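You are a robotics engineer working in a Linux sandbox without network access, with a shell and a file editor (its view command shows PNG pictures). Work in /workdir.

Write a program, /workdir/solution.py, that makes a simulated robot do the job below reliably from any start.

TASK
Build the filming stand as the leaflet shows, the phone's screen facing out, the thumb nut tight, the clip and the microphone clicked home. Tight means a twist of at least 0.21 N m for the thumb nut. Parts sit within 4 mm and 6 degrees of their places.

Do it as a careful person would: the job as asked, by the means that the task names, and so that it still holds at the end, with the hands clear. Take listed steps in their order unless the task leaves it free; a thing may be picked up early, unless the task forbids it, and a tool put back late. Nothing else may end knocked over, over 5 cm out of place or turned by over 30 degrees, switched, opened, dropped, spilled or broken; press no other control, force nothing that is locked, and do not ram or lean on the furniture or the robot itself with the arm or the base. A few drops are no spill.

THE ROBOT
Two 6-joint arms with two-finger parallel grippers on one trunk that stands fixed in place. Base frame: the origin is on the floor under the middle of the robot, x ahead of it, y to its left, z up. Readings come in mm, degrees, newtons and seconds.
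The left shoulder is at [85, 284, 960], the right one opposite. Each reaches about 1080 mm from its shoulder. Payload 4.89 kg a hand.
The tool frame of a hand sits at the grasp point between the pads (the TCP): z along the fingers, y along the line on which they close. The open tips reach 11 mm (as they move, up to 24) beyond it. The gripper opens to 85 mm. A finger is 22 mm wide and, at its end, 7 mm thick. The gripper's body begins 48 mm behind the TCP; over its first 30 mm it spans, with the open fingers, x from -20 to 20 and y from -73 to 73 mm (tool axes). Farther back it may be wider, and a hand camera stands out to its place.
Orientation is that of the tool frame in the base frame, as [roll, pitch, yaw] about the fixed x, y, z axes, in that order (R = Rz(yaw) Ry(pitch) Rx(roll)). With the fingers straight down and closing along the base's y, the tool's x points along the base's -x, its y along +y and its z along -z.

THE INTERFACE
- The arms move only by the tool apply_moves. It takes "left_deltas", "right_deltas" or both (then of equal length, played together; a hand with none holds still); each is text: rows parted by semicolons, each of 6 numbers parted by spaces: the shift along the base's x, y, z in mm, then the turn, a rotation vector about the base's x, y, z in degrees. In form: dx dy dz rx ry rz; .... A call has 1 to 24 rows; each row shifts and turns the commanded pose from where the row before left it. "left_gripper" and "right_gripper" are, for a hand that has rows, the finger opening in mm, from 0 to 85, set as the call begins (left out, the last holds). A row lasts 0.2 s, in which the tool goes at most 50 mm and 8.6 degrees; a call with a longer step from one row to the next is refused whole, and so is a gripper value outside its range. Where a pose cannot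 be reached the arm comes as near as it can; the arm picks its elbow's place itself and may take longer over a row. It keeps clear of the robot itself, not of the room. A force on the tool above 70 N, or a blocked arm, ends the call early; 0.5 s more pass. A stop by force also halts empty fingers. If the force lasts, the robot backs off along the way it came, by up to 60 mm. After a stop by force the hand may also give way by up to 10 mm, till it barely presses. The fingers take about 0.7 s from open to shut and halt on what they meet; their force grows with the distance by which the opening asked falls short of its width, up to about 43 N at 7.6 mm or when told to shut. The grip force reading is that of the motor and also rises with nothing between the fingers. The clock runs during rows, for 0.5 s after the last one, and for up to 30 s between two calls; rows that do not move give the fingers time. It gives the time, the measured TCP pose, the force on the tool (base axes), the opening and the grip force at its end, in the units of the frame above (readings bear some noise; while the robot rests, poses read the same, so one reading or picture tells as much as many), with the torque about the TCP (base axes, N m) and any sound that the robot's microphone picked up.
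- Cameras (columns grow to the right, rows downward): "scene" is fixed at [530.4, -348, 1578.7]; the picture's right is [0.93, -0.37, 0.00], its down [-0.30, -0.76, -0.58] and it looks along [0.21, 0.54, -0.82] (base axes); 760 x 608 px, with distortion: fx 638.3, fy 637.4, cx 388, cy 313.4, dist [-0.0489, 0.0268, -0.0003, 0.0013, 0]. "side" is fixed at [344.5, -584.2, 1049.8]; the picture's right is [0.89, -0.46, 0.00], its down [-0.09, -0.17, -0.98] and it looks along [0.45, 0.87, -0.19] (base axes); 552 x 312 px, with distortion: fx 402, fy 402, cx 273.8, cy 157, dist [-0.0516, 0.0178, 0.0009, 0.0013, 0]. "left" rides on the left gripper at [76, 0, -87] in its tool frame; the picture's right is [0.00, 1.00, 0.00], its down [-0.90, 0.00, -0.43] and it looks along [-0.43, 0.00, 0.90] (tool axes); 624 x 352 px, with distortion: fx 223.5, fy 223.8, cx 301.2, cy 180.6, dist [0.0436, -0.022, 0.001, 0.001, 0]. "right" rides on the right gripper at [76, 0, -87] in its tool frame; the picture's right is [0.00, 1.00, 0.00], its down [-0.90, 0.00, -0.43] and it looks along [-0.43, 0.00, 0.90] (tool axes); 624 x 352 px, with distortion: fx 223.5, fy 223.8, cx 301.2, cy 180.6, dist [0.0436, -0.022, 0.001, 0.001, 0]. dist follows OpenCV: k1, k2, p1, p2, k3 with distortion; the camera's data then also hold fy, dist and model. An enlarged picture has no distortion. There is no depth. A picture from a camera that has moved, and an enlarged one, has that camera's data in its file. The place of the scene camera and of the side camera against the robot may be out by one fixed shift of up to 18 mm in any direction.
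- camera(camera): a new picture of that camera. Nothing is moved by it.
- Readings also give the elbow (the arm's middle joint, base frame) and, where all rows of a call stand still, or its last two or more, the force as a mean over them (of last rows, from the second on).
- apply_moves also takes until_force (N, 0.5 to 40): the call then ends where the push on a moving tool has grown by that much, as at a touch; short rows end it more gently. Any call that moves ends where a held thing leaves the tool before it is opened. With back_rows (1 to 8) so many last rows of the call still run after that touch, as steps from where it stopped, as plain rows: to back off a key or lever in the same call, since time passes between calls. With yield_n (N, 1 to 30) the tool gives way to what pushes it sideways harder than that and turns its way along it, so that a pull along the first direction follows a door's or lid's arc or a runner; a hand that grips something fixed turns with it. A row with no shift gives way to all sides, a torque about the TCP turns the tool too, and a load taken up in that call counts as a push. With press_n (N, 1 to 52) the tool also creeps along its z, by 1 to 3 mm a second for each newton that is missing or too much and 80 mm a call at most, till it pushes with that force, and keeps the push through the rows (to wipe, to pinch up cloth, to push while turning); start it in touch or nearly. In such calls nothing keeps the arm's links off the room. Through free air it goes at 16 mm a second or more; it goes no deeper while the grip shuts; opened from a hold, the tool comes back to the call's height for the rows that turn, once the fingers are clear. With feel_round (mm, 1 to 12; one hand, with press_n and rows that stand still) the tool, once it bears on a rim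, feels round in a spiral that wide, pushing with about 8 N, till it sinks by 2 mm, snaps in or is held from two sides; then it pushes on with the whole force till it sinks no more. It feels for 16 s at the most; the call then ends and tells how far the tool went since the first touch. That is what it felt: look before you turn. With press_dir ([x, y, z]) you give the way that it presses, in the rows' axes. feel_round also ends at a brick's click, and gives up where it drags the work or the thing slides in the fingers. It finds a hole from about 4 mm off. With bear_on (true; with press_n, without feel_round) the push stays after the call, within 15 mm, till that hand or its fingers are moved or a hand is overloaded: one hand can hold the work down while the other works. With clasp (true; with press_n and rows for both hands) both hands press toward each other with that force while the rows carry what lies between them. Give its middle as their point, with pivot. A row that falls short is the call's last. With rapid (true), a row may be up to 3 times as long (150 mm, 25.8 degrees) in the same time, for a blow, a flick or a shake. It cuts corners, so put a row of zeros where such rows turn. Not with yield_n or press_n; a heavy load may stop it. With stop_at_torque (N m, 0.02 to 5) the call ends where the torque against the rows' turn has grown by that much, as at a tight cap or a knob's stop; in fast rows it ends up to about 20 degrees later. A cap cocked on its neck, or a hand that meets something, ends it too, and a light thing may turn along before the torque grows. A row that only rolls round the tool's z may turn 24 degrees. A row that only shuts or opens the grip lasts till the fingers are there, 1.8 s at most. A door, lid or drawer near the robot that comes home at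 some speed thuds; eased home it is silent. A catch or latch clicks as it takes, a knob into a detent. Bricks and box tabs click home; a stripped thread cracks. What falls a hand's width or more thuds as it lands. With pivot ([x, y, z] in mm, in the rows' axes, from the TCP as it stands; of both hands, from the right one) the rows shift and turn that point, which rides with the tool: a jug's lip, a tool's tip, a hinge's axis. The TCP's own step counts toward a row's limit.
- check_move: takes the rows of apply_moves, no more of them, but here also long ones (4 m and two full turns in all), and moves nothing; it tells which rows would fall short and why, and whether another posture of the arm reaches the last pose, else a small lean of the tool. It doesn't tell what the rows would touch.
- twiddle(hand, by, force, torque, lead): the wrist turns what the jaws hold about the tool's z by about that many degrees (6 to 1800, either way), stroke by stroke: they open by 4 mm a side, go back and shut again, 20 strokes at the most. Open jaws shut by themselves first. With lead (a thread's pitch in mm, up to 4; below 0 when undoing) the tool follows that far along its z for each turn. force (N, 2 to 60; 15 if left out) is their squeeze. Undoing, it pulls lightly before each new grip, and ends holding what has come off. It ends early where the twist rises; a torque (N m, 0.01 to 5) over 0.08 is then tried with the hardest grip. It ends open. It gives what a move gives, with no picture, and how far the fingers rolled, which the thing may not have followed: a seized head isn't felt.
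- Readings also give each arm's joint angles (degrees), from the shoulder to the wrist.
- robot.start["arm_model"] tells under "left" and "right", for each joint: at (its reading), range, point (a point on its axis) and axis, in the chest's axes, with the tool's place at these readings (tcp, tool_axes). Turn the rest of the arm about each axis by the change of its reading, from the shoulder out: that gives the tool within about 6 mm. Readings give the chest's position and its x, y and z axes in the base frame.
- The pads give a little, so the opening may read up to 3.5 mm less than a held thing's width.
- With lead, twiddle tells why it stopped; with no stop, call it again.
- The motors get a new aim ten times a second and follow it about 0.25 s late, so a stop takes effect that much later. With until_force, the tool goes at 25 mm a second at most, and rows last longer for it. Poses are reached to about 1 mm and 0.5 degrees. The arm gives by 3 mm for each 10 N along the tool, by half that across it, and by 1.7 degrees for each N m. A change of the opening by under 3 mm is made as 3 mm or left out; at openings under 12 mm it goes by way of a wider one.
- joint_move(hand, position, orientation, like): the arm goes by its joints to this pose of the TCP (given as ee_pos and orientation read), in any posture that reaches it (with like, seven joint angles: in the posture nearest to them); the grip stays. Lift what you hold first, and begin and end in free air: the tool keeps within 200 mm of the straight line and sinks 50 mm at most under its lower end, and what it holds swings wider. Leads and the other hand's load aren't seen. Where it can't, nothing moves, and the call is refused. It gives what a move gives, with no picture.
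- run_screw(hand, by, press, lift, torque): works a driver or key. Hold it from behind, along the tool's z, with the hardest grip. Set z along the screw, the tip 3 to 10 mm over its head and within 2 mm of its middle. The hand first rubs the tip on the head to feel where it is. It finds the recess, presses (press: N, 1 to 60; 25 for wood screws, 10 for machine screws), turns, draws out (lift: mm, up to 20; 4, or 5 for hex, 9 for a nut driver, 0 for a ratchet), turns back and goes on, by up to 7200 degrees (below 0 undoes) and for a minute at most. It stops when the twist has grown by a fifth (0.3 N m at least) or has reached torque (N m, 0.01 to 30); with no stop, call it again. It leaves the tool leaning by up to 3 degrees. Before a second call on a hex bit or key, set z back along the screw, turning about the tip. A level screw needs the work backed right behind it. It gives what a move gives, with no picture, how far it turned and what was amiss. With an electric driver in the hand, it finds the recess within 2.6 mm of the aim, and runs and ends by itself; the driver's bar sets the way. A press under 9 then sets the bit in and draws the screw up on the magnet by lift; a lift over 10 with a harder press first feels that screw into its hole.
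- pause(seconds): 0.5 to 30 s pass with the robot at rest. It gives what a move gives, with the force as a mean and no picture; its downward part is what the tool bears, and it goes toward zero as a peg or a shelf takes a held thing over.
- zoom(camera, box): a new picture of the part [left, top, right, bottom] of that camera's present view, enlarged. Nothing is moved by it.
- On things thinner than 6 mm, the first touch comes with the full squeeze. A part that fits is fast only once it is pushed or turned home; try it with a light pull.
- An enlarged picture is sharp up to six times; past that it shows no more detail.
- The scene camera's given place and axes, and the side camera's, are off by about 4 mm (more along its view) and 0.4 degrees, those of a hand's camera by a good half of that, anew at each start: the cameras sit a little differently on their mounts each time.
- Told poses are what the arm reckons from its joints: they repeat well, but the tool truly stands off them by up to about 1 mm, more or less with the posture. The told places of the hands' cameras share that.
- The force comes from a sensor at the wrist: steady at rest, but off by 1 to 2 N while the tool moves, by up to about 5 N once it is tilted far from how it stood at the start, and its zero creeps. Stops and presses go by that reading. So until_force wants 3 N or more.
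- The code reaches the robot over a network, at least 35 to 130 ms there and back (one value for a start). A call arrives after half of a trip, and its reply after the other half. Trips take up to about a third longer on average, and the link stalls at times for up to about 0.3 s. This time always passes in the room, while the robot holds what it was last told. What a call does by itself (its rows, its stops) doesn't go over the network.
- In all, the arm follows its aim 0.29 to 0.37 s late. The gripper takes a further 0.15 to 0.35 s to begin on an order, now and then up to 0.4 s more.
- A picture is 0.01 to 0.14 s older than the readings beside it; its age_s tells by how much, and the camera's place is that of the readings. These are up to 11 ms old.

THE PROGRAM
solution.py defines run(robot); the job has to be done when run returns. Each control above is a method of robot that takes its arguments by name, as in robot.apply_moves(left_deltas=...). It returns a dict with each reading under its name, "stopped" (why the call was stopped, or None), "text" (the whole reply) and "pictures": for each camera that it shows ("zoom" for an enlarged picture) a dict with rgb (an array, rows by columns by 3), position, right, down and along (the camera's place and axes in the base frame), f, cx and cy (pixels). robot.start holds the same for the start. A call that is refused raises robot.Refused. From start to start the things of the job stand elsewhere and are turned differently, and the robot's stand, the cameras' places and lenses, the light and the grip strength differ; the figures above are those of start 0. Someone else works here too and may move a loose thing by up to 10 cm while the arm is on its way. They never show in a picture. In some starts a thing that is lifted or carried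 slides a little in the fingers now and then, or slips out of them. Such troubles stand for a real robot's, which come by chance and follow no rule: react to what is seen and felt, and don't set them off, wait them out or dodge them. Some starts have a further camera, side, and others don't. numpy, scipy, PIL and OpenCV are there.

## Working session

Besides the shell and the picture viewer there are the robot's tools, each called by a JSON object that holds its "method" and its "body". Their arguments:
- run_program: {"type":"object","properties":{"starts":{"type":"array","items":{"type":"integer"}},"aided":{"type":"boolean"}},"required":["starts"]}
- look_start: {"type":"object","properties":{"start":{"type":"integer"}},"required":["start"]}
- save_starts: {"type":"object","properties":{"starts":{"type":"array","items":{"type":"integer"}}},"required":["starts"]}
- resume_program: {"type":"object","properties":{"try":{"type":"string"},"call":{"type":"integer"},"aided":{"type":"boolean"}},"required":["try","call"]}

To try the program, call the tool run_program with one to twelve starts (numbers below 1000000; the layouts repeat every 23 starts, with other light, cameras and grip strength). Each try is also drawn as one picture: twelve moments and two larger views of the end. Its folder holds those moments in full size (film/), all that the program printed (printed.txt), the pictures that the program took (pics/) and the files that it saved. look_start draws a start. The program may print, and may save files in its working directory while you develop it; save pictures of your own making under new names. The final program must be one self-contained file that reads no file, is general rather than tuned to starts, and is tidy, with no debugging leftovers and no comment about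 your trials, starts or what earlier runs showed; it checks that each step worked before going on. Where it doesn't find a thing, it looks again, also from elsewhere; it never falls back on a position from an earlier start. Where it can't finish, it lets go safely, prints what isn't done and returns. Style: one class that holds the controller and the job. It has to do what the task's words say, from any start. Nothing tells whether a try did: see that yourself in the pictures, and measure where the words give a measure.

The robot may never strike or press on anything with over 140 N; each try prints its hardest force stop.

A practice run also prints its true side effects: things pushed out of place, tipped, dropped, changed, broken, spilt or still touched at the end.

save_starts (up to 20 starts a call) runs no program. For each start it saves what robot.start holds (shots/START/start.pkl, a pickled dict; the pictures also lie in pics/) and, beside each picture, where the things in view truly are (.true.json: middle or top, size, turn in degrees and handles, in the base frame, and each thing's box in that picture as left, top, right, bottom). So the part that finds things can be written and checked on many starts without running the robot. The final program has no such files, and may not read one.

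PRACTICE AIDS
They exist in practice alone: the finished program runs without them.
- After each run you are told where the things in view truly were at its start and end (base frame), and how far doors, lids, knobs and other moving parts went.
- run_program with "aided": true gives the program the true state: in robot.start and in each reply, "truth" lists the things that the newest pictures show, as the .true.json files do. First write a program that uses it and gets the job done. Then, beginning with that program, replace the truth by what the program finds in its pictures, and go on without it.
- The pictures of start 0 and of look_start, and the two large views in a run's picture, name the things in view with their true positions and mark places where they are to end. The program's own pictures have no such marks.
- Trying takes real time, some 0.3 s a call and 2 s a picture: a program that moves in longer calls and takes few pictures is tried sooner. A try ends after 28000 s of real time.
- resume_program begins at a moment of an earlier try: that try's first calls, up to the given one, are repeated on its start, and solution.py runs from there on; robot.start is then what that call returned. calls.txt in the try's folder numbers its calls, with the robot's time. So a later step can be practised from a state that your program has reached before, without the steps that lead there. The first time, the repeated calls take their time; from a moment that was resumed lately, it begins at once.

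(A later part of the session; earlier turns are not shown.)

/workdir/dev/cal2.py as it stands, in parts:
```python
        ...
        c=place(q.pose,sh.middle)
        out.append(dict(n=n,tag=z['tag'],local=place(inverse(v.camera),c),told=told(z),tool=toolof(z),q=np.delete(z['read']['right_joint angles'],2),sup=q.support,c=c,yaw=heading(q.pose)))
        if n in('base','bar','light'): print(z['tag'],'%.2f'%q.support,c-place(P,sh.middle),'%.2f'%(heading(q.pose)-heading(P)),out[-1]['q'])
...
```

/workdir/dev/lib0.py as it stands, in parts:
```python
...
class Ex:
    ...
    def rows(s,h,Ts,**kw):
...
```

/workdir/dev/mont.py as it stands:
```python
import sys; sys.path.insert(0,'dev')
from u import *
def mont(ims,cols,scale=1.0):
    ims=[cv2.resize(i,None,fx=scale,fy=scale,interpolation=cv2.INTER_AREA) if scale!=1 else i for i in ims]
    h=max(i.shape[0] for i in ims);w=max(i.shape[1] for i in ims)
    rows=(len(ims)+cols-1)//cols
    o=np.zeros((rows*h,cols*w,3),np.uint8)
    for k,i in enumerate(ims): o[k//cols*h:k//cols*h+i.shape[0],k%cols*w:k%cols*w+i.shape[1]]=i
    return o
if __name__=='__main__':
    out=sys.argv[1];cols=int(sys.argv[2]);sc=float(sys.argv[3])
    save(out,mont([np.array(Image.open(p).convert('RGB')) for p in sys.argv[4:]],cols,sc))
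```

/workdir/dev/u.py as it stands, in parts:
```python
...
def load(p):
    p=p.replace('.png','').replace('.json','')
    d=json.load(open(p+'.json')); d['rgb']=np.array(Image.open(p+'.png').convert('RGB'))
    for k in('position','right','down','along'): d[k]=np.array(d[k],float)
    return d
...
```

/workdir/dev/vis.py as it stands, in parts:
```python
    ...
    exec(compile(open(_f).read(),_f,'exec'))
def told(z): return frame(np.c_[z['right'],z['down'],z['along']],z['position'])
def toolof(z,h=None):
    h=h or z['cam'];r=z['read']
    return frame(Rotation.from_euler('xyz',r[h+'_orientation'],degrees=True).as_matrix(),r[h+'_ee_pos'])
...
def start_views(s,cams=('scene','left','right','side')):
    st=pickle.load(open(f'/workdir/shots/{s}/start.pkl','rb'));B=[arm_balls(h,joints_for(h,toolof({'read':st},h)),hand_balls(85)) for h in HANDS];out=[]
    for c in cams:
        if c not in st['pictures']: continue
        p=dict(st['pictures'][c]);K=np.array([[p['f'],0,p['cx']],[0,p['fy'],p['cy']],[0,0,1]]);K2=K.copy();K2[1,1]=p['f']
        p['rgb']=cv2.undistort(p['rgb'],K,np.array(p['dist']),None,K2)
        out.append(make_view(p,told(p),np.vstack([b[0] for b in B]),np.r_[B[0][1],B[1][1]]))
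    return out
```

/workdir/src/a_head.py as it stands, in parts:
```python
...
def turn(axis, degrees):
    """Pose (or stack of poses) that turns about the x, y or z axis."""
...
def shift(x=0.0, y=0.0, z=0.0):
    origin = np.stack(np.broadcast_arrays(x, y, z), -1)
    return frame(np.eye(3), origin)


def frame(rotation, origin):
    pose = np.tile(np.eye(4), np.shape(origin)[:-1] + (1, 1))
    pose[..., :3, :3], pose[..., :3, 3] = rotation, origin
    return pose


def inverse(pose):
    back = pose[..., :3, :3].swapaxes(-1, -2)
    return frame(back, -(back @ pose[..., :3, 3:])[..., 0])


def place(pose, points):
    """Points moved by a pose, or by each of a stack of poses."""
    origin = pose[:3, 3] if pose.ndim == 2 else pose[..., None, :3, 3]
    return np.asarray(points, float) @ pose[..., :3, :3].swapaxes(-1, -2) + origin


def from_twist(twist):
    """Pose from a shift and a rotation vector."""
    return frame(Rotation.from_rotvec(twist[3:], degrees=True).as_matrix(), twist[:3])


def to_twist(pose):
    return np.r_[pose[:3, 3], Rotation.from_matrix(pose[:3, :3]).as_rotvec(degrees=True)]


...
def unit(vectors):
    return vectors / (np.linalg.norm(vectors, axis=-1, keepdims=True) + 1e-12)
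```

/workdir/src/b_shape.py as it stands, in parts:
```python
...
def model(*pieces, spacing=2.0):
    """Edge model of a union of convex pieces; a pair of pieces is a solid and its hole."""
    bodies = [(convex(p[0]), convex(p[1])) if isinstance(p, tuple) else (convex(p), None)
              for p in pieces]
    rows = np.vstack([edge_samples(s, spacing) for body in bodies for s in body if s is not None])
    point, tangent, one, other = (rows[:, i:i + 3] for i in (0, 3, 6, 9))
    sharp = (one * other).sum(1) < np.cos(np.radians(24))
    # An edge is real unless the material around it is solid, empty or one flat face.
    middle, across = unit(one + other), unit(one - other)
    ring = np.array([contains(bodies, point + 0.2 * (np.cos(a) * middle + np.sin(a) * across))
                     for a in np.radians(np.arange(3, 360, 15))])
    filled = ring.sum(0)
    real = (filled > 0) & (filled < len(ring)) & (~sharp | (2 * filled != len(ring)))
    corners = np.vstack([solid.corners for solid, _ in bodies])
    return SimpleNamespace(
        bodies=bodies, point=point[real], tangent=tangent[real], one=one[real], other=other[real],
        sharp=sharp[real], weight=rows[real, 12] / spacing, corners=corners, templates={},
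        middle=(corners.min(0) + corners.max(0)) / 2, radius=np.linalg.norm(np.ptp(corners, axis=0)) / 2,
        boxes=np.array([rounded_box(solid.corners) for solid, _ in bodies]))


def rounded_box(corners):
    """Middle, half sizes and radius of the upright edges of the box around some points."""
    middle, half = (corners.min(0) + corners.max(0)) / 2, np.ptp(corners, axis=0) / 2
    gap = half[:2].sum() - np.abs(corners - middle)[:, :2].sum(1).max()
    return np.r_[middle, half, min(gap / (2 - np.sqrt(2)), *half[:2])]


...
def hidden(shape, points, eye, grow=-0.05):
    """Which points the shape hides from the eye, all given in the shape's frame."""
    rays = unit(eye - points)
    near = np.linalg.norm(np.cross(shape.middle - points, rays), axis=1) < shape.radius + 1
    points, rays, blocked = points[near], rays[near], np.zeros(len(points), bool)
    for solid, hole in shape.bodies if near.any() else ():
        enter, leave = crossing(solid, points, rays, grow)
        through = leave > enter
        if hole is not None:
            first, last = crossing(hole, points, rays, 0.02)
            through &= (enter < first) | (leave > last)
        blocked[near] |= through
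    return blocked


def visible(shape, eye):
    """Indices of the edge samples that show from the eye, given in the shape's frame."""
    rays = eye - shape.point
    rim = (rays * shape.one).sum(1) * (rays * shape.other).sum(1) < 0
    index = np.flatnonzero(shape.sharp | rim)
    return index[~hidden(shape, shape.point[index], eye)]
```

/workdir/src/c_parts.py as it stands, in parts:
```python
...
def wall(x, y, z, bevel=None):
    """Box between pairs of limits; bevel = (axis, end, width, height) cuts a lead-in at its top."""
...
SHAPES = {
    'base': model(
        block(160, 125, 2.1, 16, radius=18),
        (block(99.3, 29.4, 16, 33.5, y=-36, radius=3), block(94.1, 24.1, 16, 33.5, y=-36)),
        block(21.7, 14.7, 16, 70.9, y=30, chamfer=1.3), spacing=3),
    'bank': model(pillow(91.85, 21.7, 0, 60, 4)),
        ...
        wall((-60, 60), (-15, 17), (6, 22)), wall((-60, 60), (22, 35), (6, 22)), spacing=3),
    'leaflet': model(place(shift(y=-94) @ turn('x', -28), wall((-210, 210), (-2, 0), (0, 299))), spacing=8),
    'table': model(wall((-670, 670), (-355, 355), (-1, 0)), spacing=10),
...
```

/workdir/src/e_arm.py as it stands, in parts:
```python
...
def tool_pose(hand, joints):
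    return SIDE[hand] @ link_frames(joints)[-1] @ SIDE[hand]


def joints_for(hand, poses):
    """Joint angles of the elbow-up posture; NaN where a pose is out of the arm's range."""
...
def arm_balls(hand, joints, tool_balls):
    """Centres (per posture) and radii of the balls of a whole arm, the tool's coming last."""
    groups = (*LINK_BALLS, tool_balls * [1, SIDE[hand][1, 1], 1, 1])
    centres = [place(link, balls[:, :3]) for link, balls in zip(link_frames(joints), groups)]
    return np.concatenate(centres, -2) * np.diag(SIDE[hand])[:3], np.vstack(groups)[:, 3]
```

View /workdir/dev/v.png

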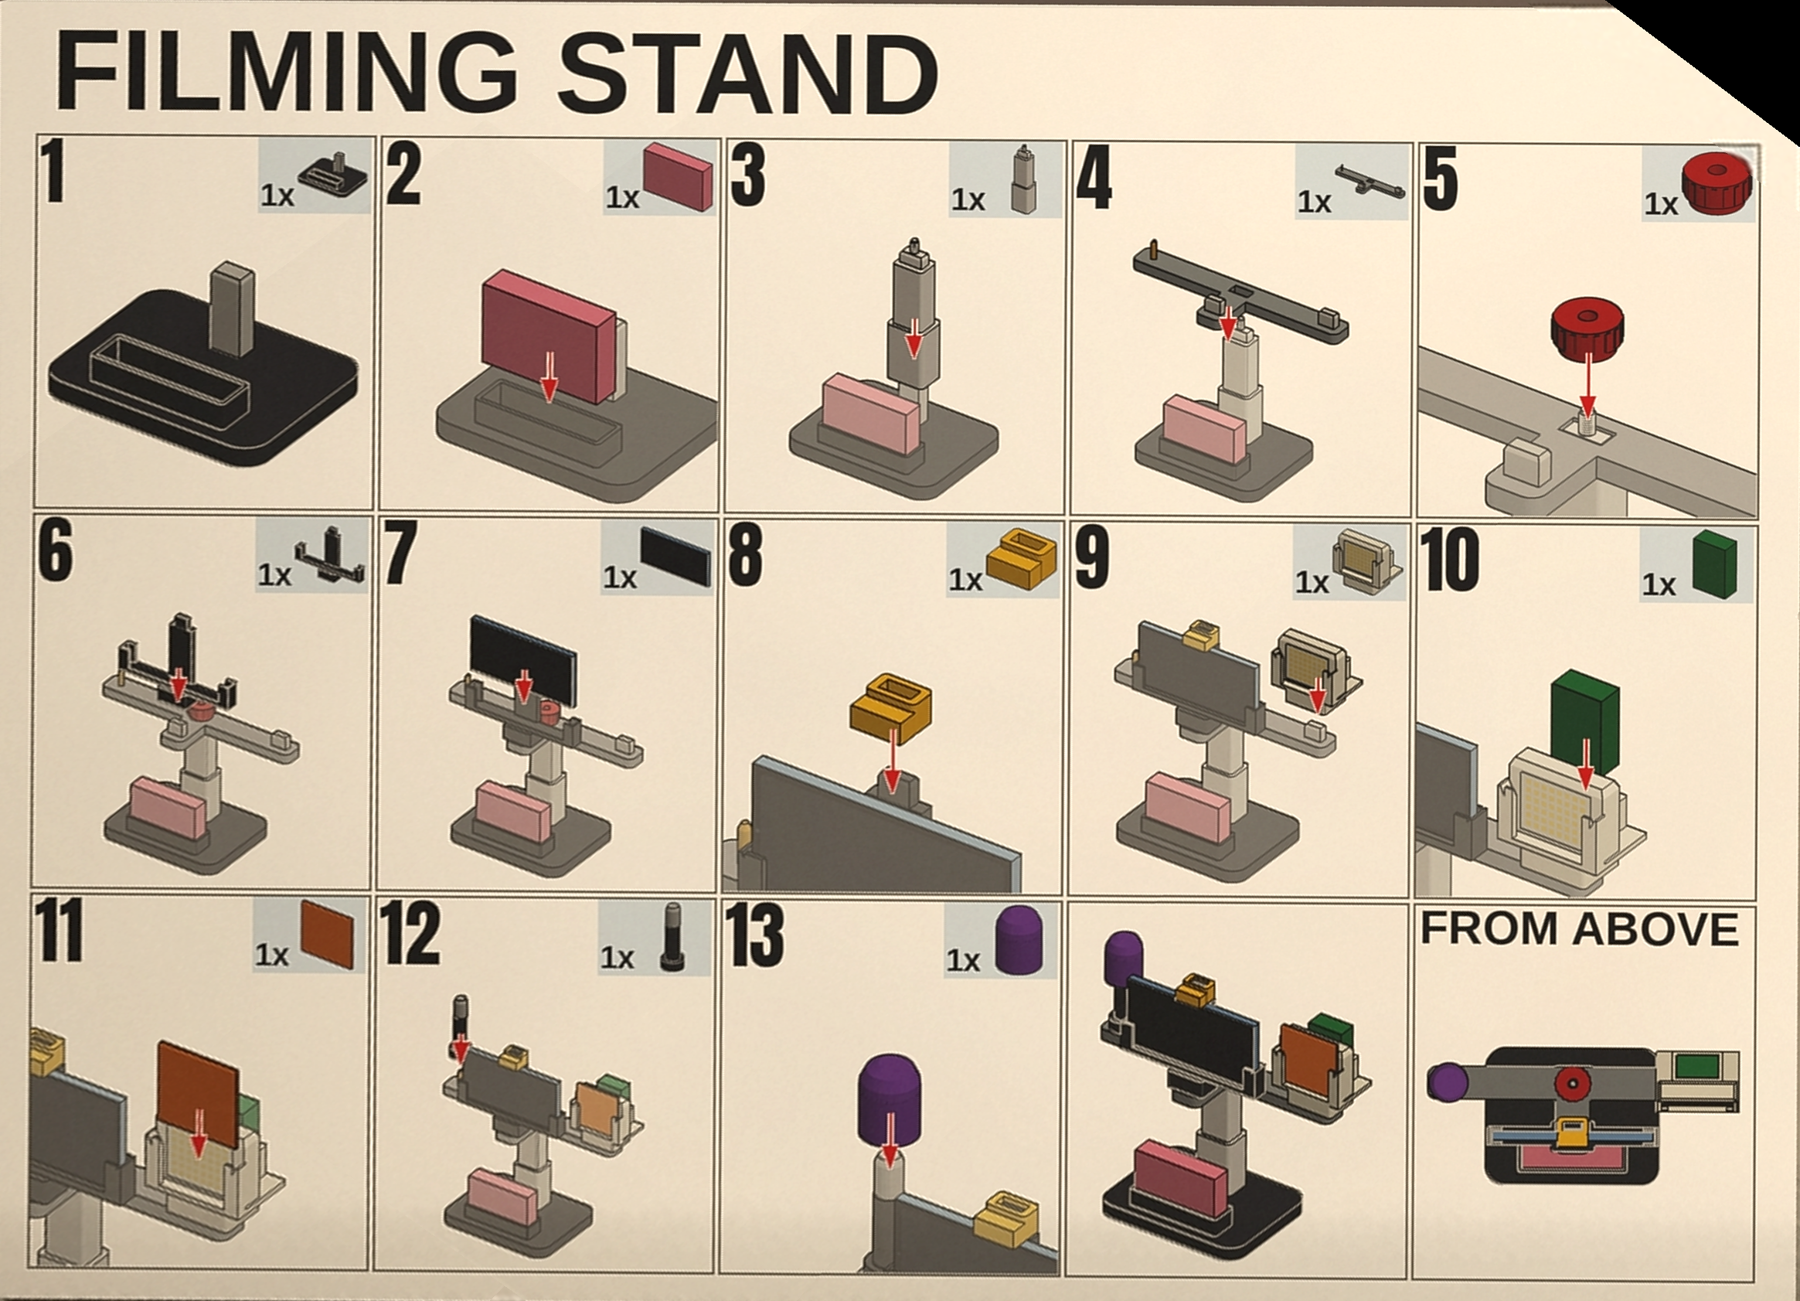

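```bash
cd /workdir/dev; cat > t1.py <<'EOF'
from vis import *
L=pickle.load(open(glob.glob('/workdir/runs/012_start2/log.pkl')[0],'rb'))
L=L if isinstance(L,list) else L['log']
for z in L[:8]:
    if 'read' not in z or z['cam'] not in HANDS: continue
    print(z['tag'],z['cam'],to_twist(inverse(toolof(z)@HAND_CAMERA)@told(z)),z['f'],z['cx'],z['cy'],z['right'],z['position'],z.get('age_s'))
print(z.keys()); print(repr(z['right']),z['read'])
for s in range(12):
    st=pickle.load(open(f'/workdir/shots/{s}/start.pkl','rb'))
    for h in HANDS:
        T=toolof({'read':st},h);print(s,h,T[:3,3],to_twist(inverse(T@HAND_CAMERA)@told(st['pictures'][h])),joints_for(h,T)-np.delete(st[h+'_joint angles'],2))
print(st.keys(), st['pictures']['left'].keys())
EOF
python3 t1.py
```

```text
mic right [ 0.77 -0.57  1.24  0.07 -0.07  0.09] 711.2 324.6 197.5 [ 1.    0.09 -0.  ] [ 498.2 -362.4  923.2] 0.041
mic right [ 0.36 -0.81  1.26  0.05 -0.08  0.06] 1019.6 324.1 222.0 [-0.09  1.    0.  ] [ 555.2 -385.7  819.5] 0.034
mic held right [-0.76  0.82  0.84 -0.08  0.05  0.06] 895.3 328.9 25.6 [-0.94 -0.34  0.  ] [ 555.2 -478.6 1086.1] 0.034
bar right [-0.76  0.82  0.84 -0.08  0.05  0.06] 309.0 337.1 205.5 [-0.94 -0.34  0.  ] [ 555.2 -478.6 1086.1] 0.047
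on right [-0.96  1.01  1.12 -0.01  0.09  0.04] 657.0 320.3 75.4 [-0.94 -0.35 -0.01] [ 553.2 -477.1 1056.7] 0.049
mic right [ 0.64 -0.32  1.32  0.11 -0.06  0.02] 1190.5 324.2 245.6 [0.82 0.57 0.  ] [ 521.6 -447.2 1113.5] 0.042
foam right [ 0.52 -0.77  1.07  0.03 -0.05  0.07] 1140.1 329.5 191.4 [ 1.   -0.02 -0.  ] [ 826.9 -400.1  921.1] 0.025
foam held right [-0.16  0.45  1.62  0.04  0.09  0.08] 704.9 323.9 30.5 [-0.57  0.82  0.  ] [ 503.2 -550.2 1106.9] 0.048
dict_keys(['position', 'right', 'down', 'along', 'f', 'cx', 'cy', 'age_s', 'rgb', 'tag', 'cam', 'read', 'truth'])
array([-0.57,  0.82,  0.  ]) {'stopped': None, 'time': 761.2, 'left_ee_pos': [468.3, -73.4, 1063.7], 'left_orientation': [-180.0, 0.0, -180.0], 'left_wrist_force': [0.1, 0.5, 0.6], 'left_mean force': [0.11, 0.22, 0.56], 'left_ft_torque': [-0.04, 0.03, -0.02], 'left_width': 85.1, 'left_finger_force': 0.0, 'left_joint angles': [38.3, 19.0, 0.0, 79.2, 98.2, 90.0, 38.3], 'left_elbow': [164.0, 328.9, 1362.0], 'right_ee_pos': [564.5, -506.9, 1021.3], 'right_orientation': [179.9, 0.1, -145.0], 'right_wrist_force': [-0.1, -0.1, 0.6], 'right_mean force': [-0.11, 0.11, 0.51], 'right_ft_torque': [-0.01, -0.01, 0.02], 'right_width': 31.2, 'right_finger_force': 1.4, 'right_joint angles': [-25.0, 2.9, 0.0, 105.1, 107.9, 89.9, -60.1], 'right_elbow': [82.0, -422.9, 1383.9], 'chest position': [-0.1, 0.1, 960.1], 'chest axes': [[1.0, 0.0, 0.0], [0.0, 1.0, 0.0], [0.0, 0.0, 1.0]]}
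0 left [ 541.3  370.4 1085.9] [0.15 0.36 0.17 0.02 0.04 0.01] [-0.05 -0.01 -0.01  0.06  0.    0.05]
0 right [ 545.6 -127.3 1040.5] [ 0.9  -0.25  1.21 -0.01  0.06 -0.02] [ 0.01  0.02  0.04 -0.04  0.    0.01]
1 left [ 497.7  397.1 1056.1] [ 0.17  0.36  0.4   0.08 -0.01 -0.14] [ 0.09 -0.04 -0.02  0.03  0.   -0.01]
1 right [ 435.4 -498.2 1054.7] [ 1.1   0.39  1.74 -0.02 -0.02 -0.11] [-0.02 -0.03 -0.03 -0.06  0.   -0.02]
2 left [ 468.5  -72.9 1063.8] [-0.2   0.37  0.4   0.09  0.04  0.08] [-0.03 -0.05  0.08  0.04  0.   -0.03]
2 right [ 350.3 -893.9 1087.2] [ 0.45  0.34  1.38  0.09 -0.01  0.1 ] [ 0.02  0.03 -0.03  0.01 -0.03  0.02]
3 left [ 414.6  376.9 1071.1] [ 0.1   0.22 -0.    0.09 -0.17 -0.01] [-0.   -0.03  0.05  0.13  0.   -0.  ]
3 right [ 658.3  -68.9 1001.9] [-0.5  -1.33  0.7   0.02 -0.13  0.03] [-0.03 -0.01 -0.01 -0.02  0.   -0.03]
4 left [ 443.8  470.8 1047.1] [ 0.07  0.32  0.26  0.    0.05 -0.06] [ 0.01  0.08 -0.05  0.03  0.   -0.09]
4 right [ 554.6  -78.7 1034.7] [ 0.67 -0.02  1.43 -0.03  0.03 -0.03] [ 0.02 -0.03  0.05  0.03  0.    0.02]
5 left [ 485.9  427.1 1024.1] [-0.05  0.2   0.17  0.07  0.02 -0.07] [ 0.03  0.02 -0.07  0.01 -0.03 -0.07]
5 right [ 553.8  -87.1 1040.8] [ 0.75 -0.32  1.25  0.14 -0.1  -0.06] [-0.04 -0.02  0.03  0.04 -0.06 -0.04]
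6 left [ 546.8  350.8 1011.9] [ 0.1   0.05  0.36  0.01 -0.05  0.02] [ 0.08 -0.01 -0.06 -0.06  0.    0.08]
6 right [ 559.4  -30.6 1093. ] [-0.55  0.48  1.19 -0.01  0.01  0.03] [ 0.01 -0.04  0.02  0.02 -0.05  0.01]
7 left [ 472.5  -42.3 1003.4] [-0.4   0.54  0.26  0.04 -0.    0.06] [-0.03  0.    0.04  0.04  0.   -0.03]
7 right [ 349.3 -901.5 1064.4] [-0.35  0.34  1.38 -0.01 -0.04  0.03] [ 0.01  0.05 -0.   -0.05  0.03  0.01]
8 left [ 519.4  482.7 1004. ] [ 0.2   0.42  0.75  0.09  0.03 -0.1 ] [ 0.03  0.01 -0.04  0.07  0.    0.03]
8 right [ 556.6  -61.5 1081.4] [ 0.57  0.2   0.98  0.06  0.08 -0.07] [-0.01 -0.    0.07  0.06  0.   -0.01]
9 left [ 558.3   51.7 1060.5] [ 0.1  -0.13  0.05 -0.07 -0.04  0.1 ] [-0.02 -0.01 -0.05 -0.06  0.   -0.02]
9 right [ 491.7 -562.3 1064. ] [-0.5  -0.83  1.04 -0.05 -0.02  0.06] [ 0.01  0.02 -0.03 -0.02  0.    0.01]
10 left [ 384.9  -49.6 1090.4] [-0.1   0.27  0.35  0.04  0.07  0.02] [ 0.05  0.03 -0.08 -0.05  0.   -0.05]
10 right [ 207.3 -918.6 1001.9] [-0.4   0.39  1.51  0.05  0.08  0.03] [ 0.02  0.06 -0.01  0.06  0.    0.02]
11 left [ 537.7  375.5 1000.8] [ 0.07 -0.18  0.14 -0.04 -0.03 -0.05] [ 0.    0.08 -0.01 -0.03  0.    0.  ]
11 right [ 556.7  -61.8 1059. ] [ 0.62 -0.87  0.77  0.01 -0.1  -0.03] [-0.06 -0.04  0.14  0.13 -0.05 -0.06]
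dict_keys(['stopped', 'text', 'time', 'left_ee_pos', 'left_orientation', 'left_wrist_force', 'left_ft_torque', 'left_width', 'left_finger_force', 'left_joint angles', 'left_elbow', 'right_ee_pos', 'right_orientation', 'right_wrist_force', 'right_ft_torque', 'right_width', 'right_finger_force', 'right_joint angles', 'right_elbow', 'chest position', 'chest axes', 'pictures', 'arm_model']) dict_keys(['position', 'right', 'down', 'along', 'f', 'cx', 'cy', 'fy', 'dist', 'model', 'age_s', 'rgb'])
```

```bash
cd /workdir; python3 - <<'EOF'
import re
p='src/b_shape.py';s=open(p).read()
s=s.replace('''        sharp=sharp[real], weight=rows[real, 12] / spacing, corners=corners, templates={},
        middle=(corners.min(0) + corners.max(0)) / 2, radius=np.linalg.norm(np.ptp(corners, axis=0)) / 2,
        boxes=np.array([rounded_box(solid.corners) for solid, _ in bodies]))
''','''        sharp=sharp[real], weight=rows[real, 12] / spacing, corners=corners, templates={},
        middle=(corners.min(0) + corners.max(0)) / 2, half=np.ptp(corners, axis=0) / 2,
        boxes=np.array([rounded_box(solid.corners) for solid, _ in bodies]))
''')
s=s.replace("axis=1) < shape.radius + 1","axis=1) < np.linalg.norm(shape.half) + 1")
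s+='''

def box_gaps(boxes, points):
    """Signed distance of each point from the nearest of some rounded boxes."""
    beyond = np.abs(points[:, None] - boxes[:, :3]) - boxes[:, 3:6]
    x, y, z = beyond[..., 0] + boxes[:, 6], beyond[..., 1] + boxes[:, 6], beyond[..., 2]
    side = np.hypot(x.clip(0), y.clip(0)) + np.maximum(x, y).clip(None, 0) - boxes[:, 6]
    return (np.hypot(side.clip(0), z.clip(0)) + np.maximum(side, z).clip(None, 0)).min(1)


def clearance(centres, radii, things, far=30.0):
    """Least gap, up to far, between each set of balls and a list of (shape, pose)."""
    gaps, radii = np.full(centres.shape[:-1], far), np.broadcast_to(radii, centres.shape[:-1])
    flat = centres.reshape(-1, 3)
    low, high = flat.min(0, initial=1e6) - radii.max(initial=0), flat.max(0, initial=-1e6) + radii.max(initial=0)
    for shape, pose in things:
        middle, half = place(pose, shape.middle), np.abs(pose[:3, :3]) @ shape.half + far
        if (middle + half > low).all() and (middle - half < high).all():
            local = place(inverse(pose), flat).reshape(centres.shape)
            beyond = np.abs(local - shape.middle) - shape.half
            near = np.maximum(np.maximum(beyond[..., 0], beyond[..., 1]), beyond[..., 2]) < radii + far
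            gaps[near] = np.minimum(gaps[near], box_gaps(shape.boxes, local[near]) - radii[near])
    return gaps.min(-1)


def obstacle(boxes):
    """A shape that is only to be kept clear of, from rows of rounded boxes."""
    low, high = (boxes[:, :3] - boxes[:, 3:6]).min(0), (boxes[:, :3] + boxes[:, 3:6]).max(0)
    return SimpleNamespace(boxes=boxes, middle=(low + high) / 2, half=(high - low) / 2)


def spread_out(points, count):
    """Indices of some points that cover them all evenly."""
    chosen, distance = [], np.full(len(points), np.inf)
    for _ in range(count):
        chosen.append(distance.argmax())
        distance = np.minimum(distance, np.linalg.norm(points - points[chosen[-1]], axis=1))
    return np.array(chosen)
'''
open(p,'w').write(s)
p='src/c_parts.py';s=open(p).read()
s=s.replace("""model(place(shift(y=-94) @ turn('x', -28), wall((-210, 210), (-2, 0), (0, 299))), spacing=8),""","""model(wall((-210, 210), (0, 2), (0, 299)), spacing=8),""")
open(p,'w').write(s)
EOF
cat > src/d_fit.py <<'EOF'


# ---------------------------------------------------------------- fitting models to pictures

def make_view(source, picture, camera, centres, radii, things):
    """A picture with its camera's pose, the things known then and the depth of the robot in it."""
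    rgb = picture['rgb']
    view = SimpleNamespace(
        source=source, rgb=rgb, tone=cv2.GaussianBlur(rgb.astype(np.float32), (0, 0), 0.8), camera=camera,
        f=picture['f'], centre=np.array([picture['cx'], picture['cy']]), size=np.array(rgb.shape[1::-1]),
        cover=np.full(rgb.shape[:2], 1e6, np.float32), things=things, maps={})
    rays, angles = centres - camera[:3, 3], np.radians(np.arange(0, 360, 30))[:, None]
    across = unit(np.cross(rays, camera[:3, 1] + 0.01))[:, None]
    rims = np.cos(angles) * across + np.sin(angles) * np.cross(unit(rays)[:, None], across)
    pixels, depths = project(view, centres[:, None] + (1.05 * radii[:, None, None] + 2) * rims)
    for i in np.argsort(-depths.mean(1)):
        if np.linalg.norm(rays[i]) > radii[i] and depths[i].max() > 20:
            cv2.fillConvexPoly(view.cover, contour(pixels[i]), float(depths[i].mean()))
    return view


def contour(pixels):
    return cv2.convexHull(pixels.clip(-3e4, 3e4).round().astype(np.int32))


def project(view, points):
    """Pixels and depths of points given in the robot's frame."""
    local = place(inverse(view.camera), points)
    depth = np.maximum(local[..., 2], 1.0)
    return view.centre + view.f * local[..., :2] / depth[..., None], depth


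def sample(image, pixels):
    """Values of an image at the nearest pixels."""
    return image[(pixels[..., 1] + 0.5).clip(0, image.shape[0] - 1).astype(int),
                 (pixels[..., 0] + 0.5).clip(0, image.shape[1] - 1).astype(int)]


def unblocked(points, eye, things):
    """Which points none of the named things hides from the eye."""
    seen = np.ones(len(points), bool)
    for name, pose in things.items():
        back = inverse(pose)
        seen[seen] = ~hidden(SHAPES[name], place(back, points[seen]), place(back, eye), -0.3)
    return seen


def without(things, *names):
    return {name: pose for name, pose in things.items() if name not in names}


def in_sight(view, points):
    """Which points lie in the picture and aren't hidden by the robot."""
    pixels, depth = project(view, points)
    return ((pixels > 3) & (pixels < view.size - 4)).all(-1) & (depth < sample(view.cover, pixels))


def edge_candidates(name, pose, view, reach):
    """The picture's edges within reach (mm) of each visible sample of a model's edges."""
    shape, eye = SHAPES[name], view.camera[:3, 3]
    index = visible(shape, place(inverse(pose), eye))
    points = place(pose, shape.point[index])
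    pixels, depth = project(view, points)
    along = project(view, points + shape.tangent[index] @ pose[:3, :3].T)[0] - pixels
    keep = in_sight(view, points) & (np.linalg.norm(along, axis=1) > 0.25 * view.f / depth)
    keep[keep] = unblocked(points[keep], eye, without(view.things, name))
    if keep.sum() < 5:
        return None
    index, pixels, along, scale = index[keep], pixels[keep], unit(along[keep]), view.f / depth[keep]
    normal = along[:, ::-1] * [1, -1]
    half = int(np.clip(reach * np.median(scale), 3, 45)) + 2
    steps = np.arange(-half, half + 1)
    profile = 0
    for aside in (-2, 0, 2):
        line = ((pixels + aside * along)[:, None] + steps[:, None] * normal[:, None]).astype(np.float32)
        profile += cv2.remap(view.tone, line[..., 0], line[..., 1], cv2.INTER_CUBIC,
                             borderMode=cv2.BORDER_REPLICATE) / 3
    slope = np.sqrt(((profile[:, 2:] - profile[:, :-2]) ** 2).mean(2)) / 2
    before, here, after = slope[:, :-2], slope[:, 1:-1], slope[:, 2:]
    contrast = here / (profile[:, 2:-2].mean(2) + 25)
    peaks = np.where((here > before) & (here >= after), contrast, 0)
    offset = steps[2:-2] + 0.5 * (before - after) / np.minimum(before - 2 * here + after, -1e-9)
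    best = np.argsort(-peaks, axis=1)[:, :6]
    peaks, offset = np.take_along_axis(peaks, best, 1), np.take_along_axis(offset, best, 1)
    floor = 0.008 + 2.0 * np.percentile(contrast, 25)
    strength = peaks ** 3 / (peaks ** 3 + floor ** 3) * (peaks / peaks[:, :1].clip(1e-6)) ** 0.3
    return SimpleNamespace(view=view, points=shape.point[index], length=shape.weight[index], normal=normal,
                           scale=scale, strength=strength,
                           found=(pixels * normal).sum(1)[:, None] + offset.clip(-half, half))


def edge_pull(match, in_camera, blur):
    """Per sample: gap to its edge (mm), its weight and the way (camera frame) that closes it."""
    view, local = match.view, place(in_camera, match.points)
    flat = local[:, :2] / local[:, 2:]
    gaps = (match.found - ((view.centre + view.f * flat) * match.normal).sum(1)[:, None])
    gaps /= match.scale[:, None]
    likely = match.strength * np.exp(-0.5 * (gaps / np.maximum(blur, 0.7 / match.scale[:, None])) ** 2)
    total = likely.sum(1)
    share = match.length / max(match.length.sum(), 40) * total / (total + 0.25)
    return SimpleNamespace(gap=(likely * gaps).sum(1) / (total + 1e-9), local=local, support=likely.max(1),
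                           way=np.c_[match.normal, -(match.normal * flat).sum(1)],
                           weight=share / (0.04 ** 2 + (0.08 / match.scale) ** 2))


def guess(name, pose, spread, views, pivot=None):
    """A pose to be refined in some views.

    spread: how far it may be off, as shifts along and turns about the axes of the frame
    pivot (by default the robot's axes at the part's middle).
    """
    pivot = shift(*place(pose, SHAPES[name].middle)) if pivot is None else pivot
    return SimpleNamespace(name=name, first=pose, pose=pose, spread=spread, views=views, pivot=pivot,
                           support=0.0, seen=0.0)


def fit(guesses, mounts=None, reach=2.5):
    """Moves the guesses till their models' edges lie on those in their views.

    mounts tells for each camera how far its pose may be off; the errors found are returned.
    Each guess gets its pose, its change, the doubt that remains, the number of edge samples
    in sight and the share of them that the pictures support.
    """
    sources = sorted({view.source for item in guesses for view in item.views})
    spreads = [item.spread for item in guesses] + [(mounts or {}).get(s, [1e-4] * 6) for s in sources]
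    prior = np.concatenate(spreads, dtype=float) ** -2
    state, normal = np.zeros((len(spreads), 6)), np.diag(prior)
    errors = {source: np.eye(4) for source in sources}

    def in_camera(item, view):
        return inverse(view.camera @ errors[view.source]) @ item.pose

    for span in (reach, min(reach, 1.2)):
        matches = [(i, edge_candidates(item.name, view.camera @ in_camera(item, view), view, span + 0.5))
                   for i, item in enumerate(guesses) for view in item.views]
        for blur in np.geomspace(span / 2, 0.2, 9):
            normal, pull, tally = np.diag(prior), -prior * state.ravel(), np.zeros((len(guesses), 2))
            for i, match in matches:
                if match is None:
                    continue
                item, view = guesses[i], match.view
                edge = edge_pull(match, in_camera(item, view), blur)
                to_pivot = inverse(item.pivot) @ view.camera @ errors[view.source]
                way = edge.way @ to_pivot[:3, :3].T
                slope = np.c_[way, np.radians(np.cross(place(to_pivot, edge.local) - state[i, :3], way)),
                              -edge.way, -np.radians(np.cross(edge.local, edge.way))]
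                columns = np.r_[6 * i + np.arange(6), 6 * (len(guesses) + sources.index(view.source)) + np.arange(6)]
                normal[np.ix_(columns, columns)] += slope.T @ (slope * edge.weight[:, None])
                pull[columns] += slope.T @ (edge.weight * edge.gap)
                tally[i] += edge.support @ match.length, match.length.sum()
            state += np.linalg.solve(normal, pull).reshape(-1, 6)
            errors = dict(zip(sources, map(from_twist, state[len(guesses):])))
            for item, change, (supported, seen) in zip(guesses, state, tally):
                item.pose = item.pivot @ from_twist(change) @ inverse(item.pivot) @ item.first
                item.change, item.support, item.seen = change, supported / max(seen, 1), seen
    for item, doubt in zip(guesses, np.sqrt(np.diag(np.linalg.inv(normal))).reshape(-1, 6)):
        item.doubt = doubt
    return errors
EOF
cat > src/g_plan.py <<'EOF'


# ---------------------------------------------------------------- keeping clear

def fixtures(*limits):
    return [obstacle(rounded_box(wall(*box))[None]) for box in limits]


TRUNK = fixtures(((-110, 210), (-550, 550), (0, 800)), ((-70, 130), (-80, 80), (800, 1900)))
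# In the table's frame: its top, the walls behind and beside it, and room for door fittings.
ROOM = fixtures(((-700, 700), (-370, 400), (-700, 0)), ((-2000, 2000), (360, 900), (-700, 2000)),
                ((-1300, -686), (-2500, 900), (-700, 2000)), ((-1300, -620), (-2500, -480), (100, 420)))
UNSURVEYED = fixtures(((-700, 700), (-355, 400), (0, 150)), ((-700, 700), (-60, 400), (0, 280)))
LINK_MARGIN = 12.0
LINK_COUNT = sum(map(len, LINK_BALLS))


def arm_gap(hand, joints, tool_balls, things):
    """Least gap, per posture, between an arm and the things or its own upper links."""
    centres, radii = arm_balls(hand, joints, tool_balls)
    upper, outer = len(LINK_BALLS[0]) + len(LINK_BALLS[1]) - 4, np.r_[LINK_COUNT - 2, LINK_COUNT - 1, -1]
    own = (np.linalg.norm(centres[..., outer, None, :] - centres[..., None, :upper, :], axis=-1)
           - radii[outer, None] - radii[:upper]).min((-1, -2))
    return np.minimum.reduce([
        own, clearance(centres[..., :LINK_COUNT, :], radii[:LINK_COUNT] + LINK_MARGIN, things),
        clearance(centres[..., LINK_COUNT:, :], radii[LINK_COUNT:], things)])


def arm_obstacle(hand, joints, margin=15.0):
    """An arm in one or more postures as a thing to keep clear of."""
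    coarse = np.array([[0, -42, -25, 38], [0, 42, -25, 38], [0, -35, -70, 38], [0, 35, -70, 38], [75, 0, -96, 32]])
    centres, radii = arm_balls(hand, np.atleast_2d(joints), coarse)
    radii = np.tile(radii + margin, len(centres))[:, None]
    return obstacle(np.c_[centres.reshape(-1, 3), np.tile(radii, 4)]), np.eye(4)


def strain(joints):
    """Cost of postures near the ends of the arm's range."""
    slack = np.minimum(joints - JOINT_RANGE[0], JOINT_RANGE[1] - joints)
    return np.nan_to_num(((1 - slack / [20, 20, 18, 20, 30, 40]).clip(0) ** 2).sum(-1), nan=np.inf)


def subdivide(hand, postures, step=12.0):
    """Postures along straight lines in joint space, the tool moving about a step (mm) between them."""
    path = [postures[0]]
    for start, end in zip(postures, postures[1:]):
        tools = tool_pose(hand, np.linspace(start, end, 6))
        length = np.linalg.norm(np.diff(tools[:, :3, 3], axis=0), axis=1).sum()
        path += list(np.linspace(start, end, int((length + 3 * np.abs(end - start).max()) / step) + 2)[1:])
    return np.array(path)


def raised(hand, joints, tool_balls, height, inward):
    """The posture with the tool lifted till all of it is over a height, and drawn toward the arm."""
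    tool = tool_pose(hand, joints)
    rise = max(0.0, height - (place(tool, tool_balls[:, :3])[:, 2] - tool_balls[:, 3]).min())
    way = unit(place(SIDE[hand], ARM_FOOT)[:2] - tool[:2, 3])
    pulls = np.arange(inward, inward + 300, 15.0)
    postures = joints_for(hand, shift(*(pulls * way[:, None]), rise) @ tool)
    postures = postures[~np.isnan(postures[:, 0])]
    return postures[0] if len(postures) else joints


def plan_path(hand, start, goal, tool_balls, things, height, margin=15.0):
    """Postures that lead from start to goal clear of the things, travelling over a height; or None."""
    ends = arm_gap(hand, np.array([start, goal]), tool_balls, things)

    def free(postures, to_goal=True, from_start=True):
        path = subdivide(hand, postures)
        steps = np.arange(len(path))
        needed = np.full(len(path), margin)
        if from_start:
            needed = np.minimum(needed, ends[0] - 1 + 0.5 * steps)
        if to_goal:
            needed = np.minimum(needed, ends[1] - 1 + 0.5 * steps[::-1])
        return (arm_gap(hand, path, tool_balls, things) >= needed).all()

    lifts = list(product((0, 70, 140, 230), (0, 100, 220)))
    leaving = [raised(hand, start, tool_balls, height + more, inward) for more, inward in lifts]
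    coming = [raised(hand, goal, tool_balls, height + more, inward) for more, inward in lifts]
    for first, last in zip(leaving, coming):
        if free([start, first, last, goal]):
            return subdivide(hand, [start, first, last, goal])
    leaving = [via for via in leaving if free([start, via], to_goal=False)] + [start]
    coming = [via for via in coming if free([via, goal], from_start=False)] + [goal]
    chance = np.random.default_rng(0)
    for attempt in range(250):
        first, last = leaving[chance.integers(len(leaving))], coming[chance.integers(len(coming))]
        middle = first + chance.random(6) * (last - first) + chance.normal(0, attempt / 10, 6)
        route = [start, first, middle.clip(JOINT_RANGE[0] + 1, JOINT_RANGE[1] - 1), last, goal]
        if arm_gap(hand, route[2], tool_balls, things) >= margin and free(route):
            return subdivide(hand, route)
    return None


def viewpoints(hand, target, distances, elevations):
    """Postures in which the hand's camera looks at a point, and the camera's poses."""
    far, high, around, roll = np.array(
        list(product(distances, elevations, range(0, 360, 15), (0, 45, -45, 90, -90, 180))), float).T
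    cameras = (shift(*target) @ turn('z', around) @ turn('x', -90 - high) @ shift(z=-far)
               @ turn('z', roll) @ turn('x', -8))
    joints = joints_for(hand, cameras @ inverse(HAND_CAMERA))
    valid = ~np.isnan(joints[:, 0])
    return joints[valid], cameras[valid]
EOF
```

```text
(no output)
```

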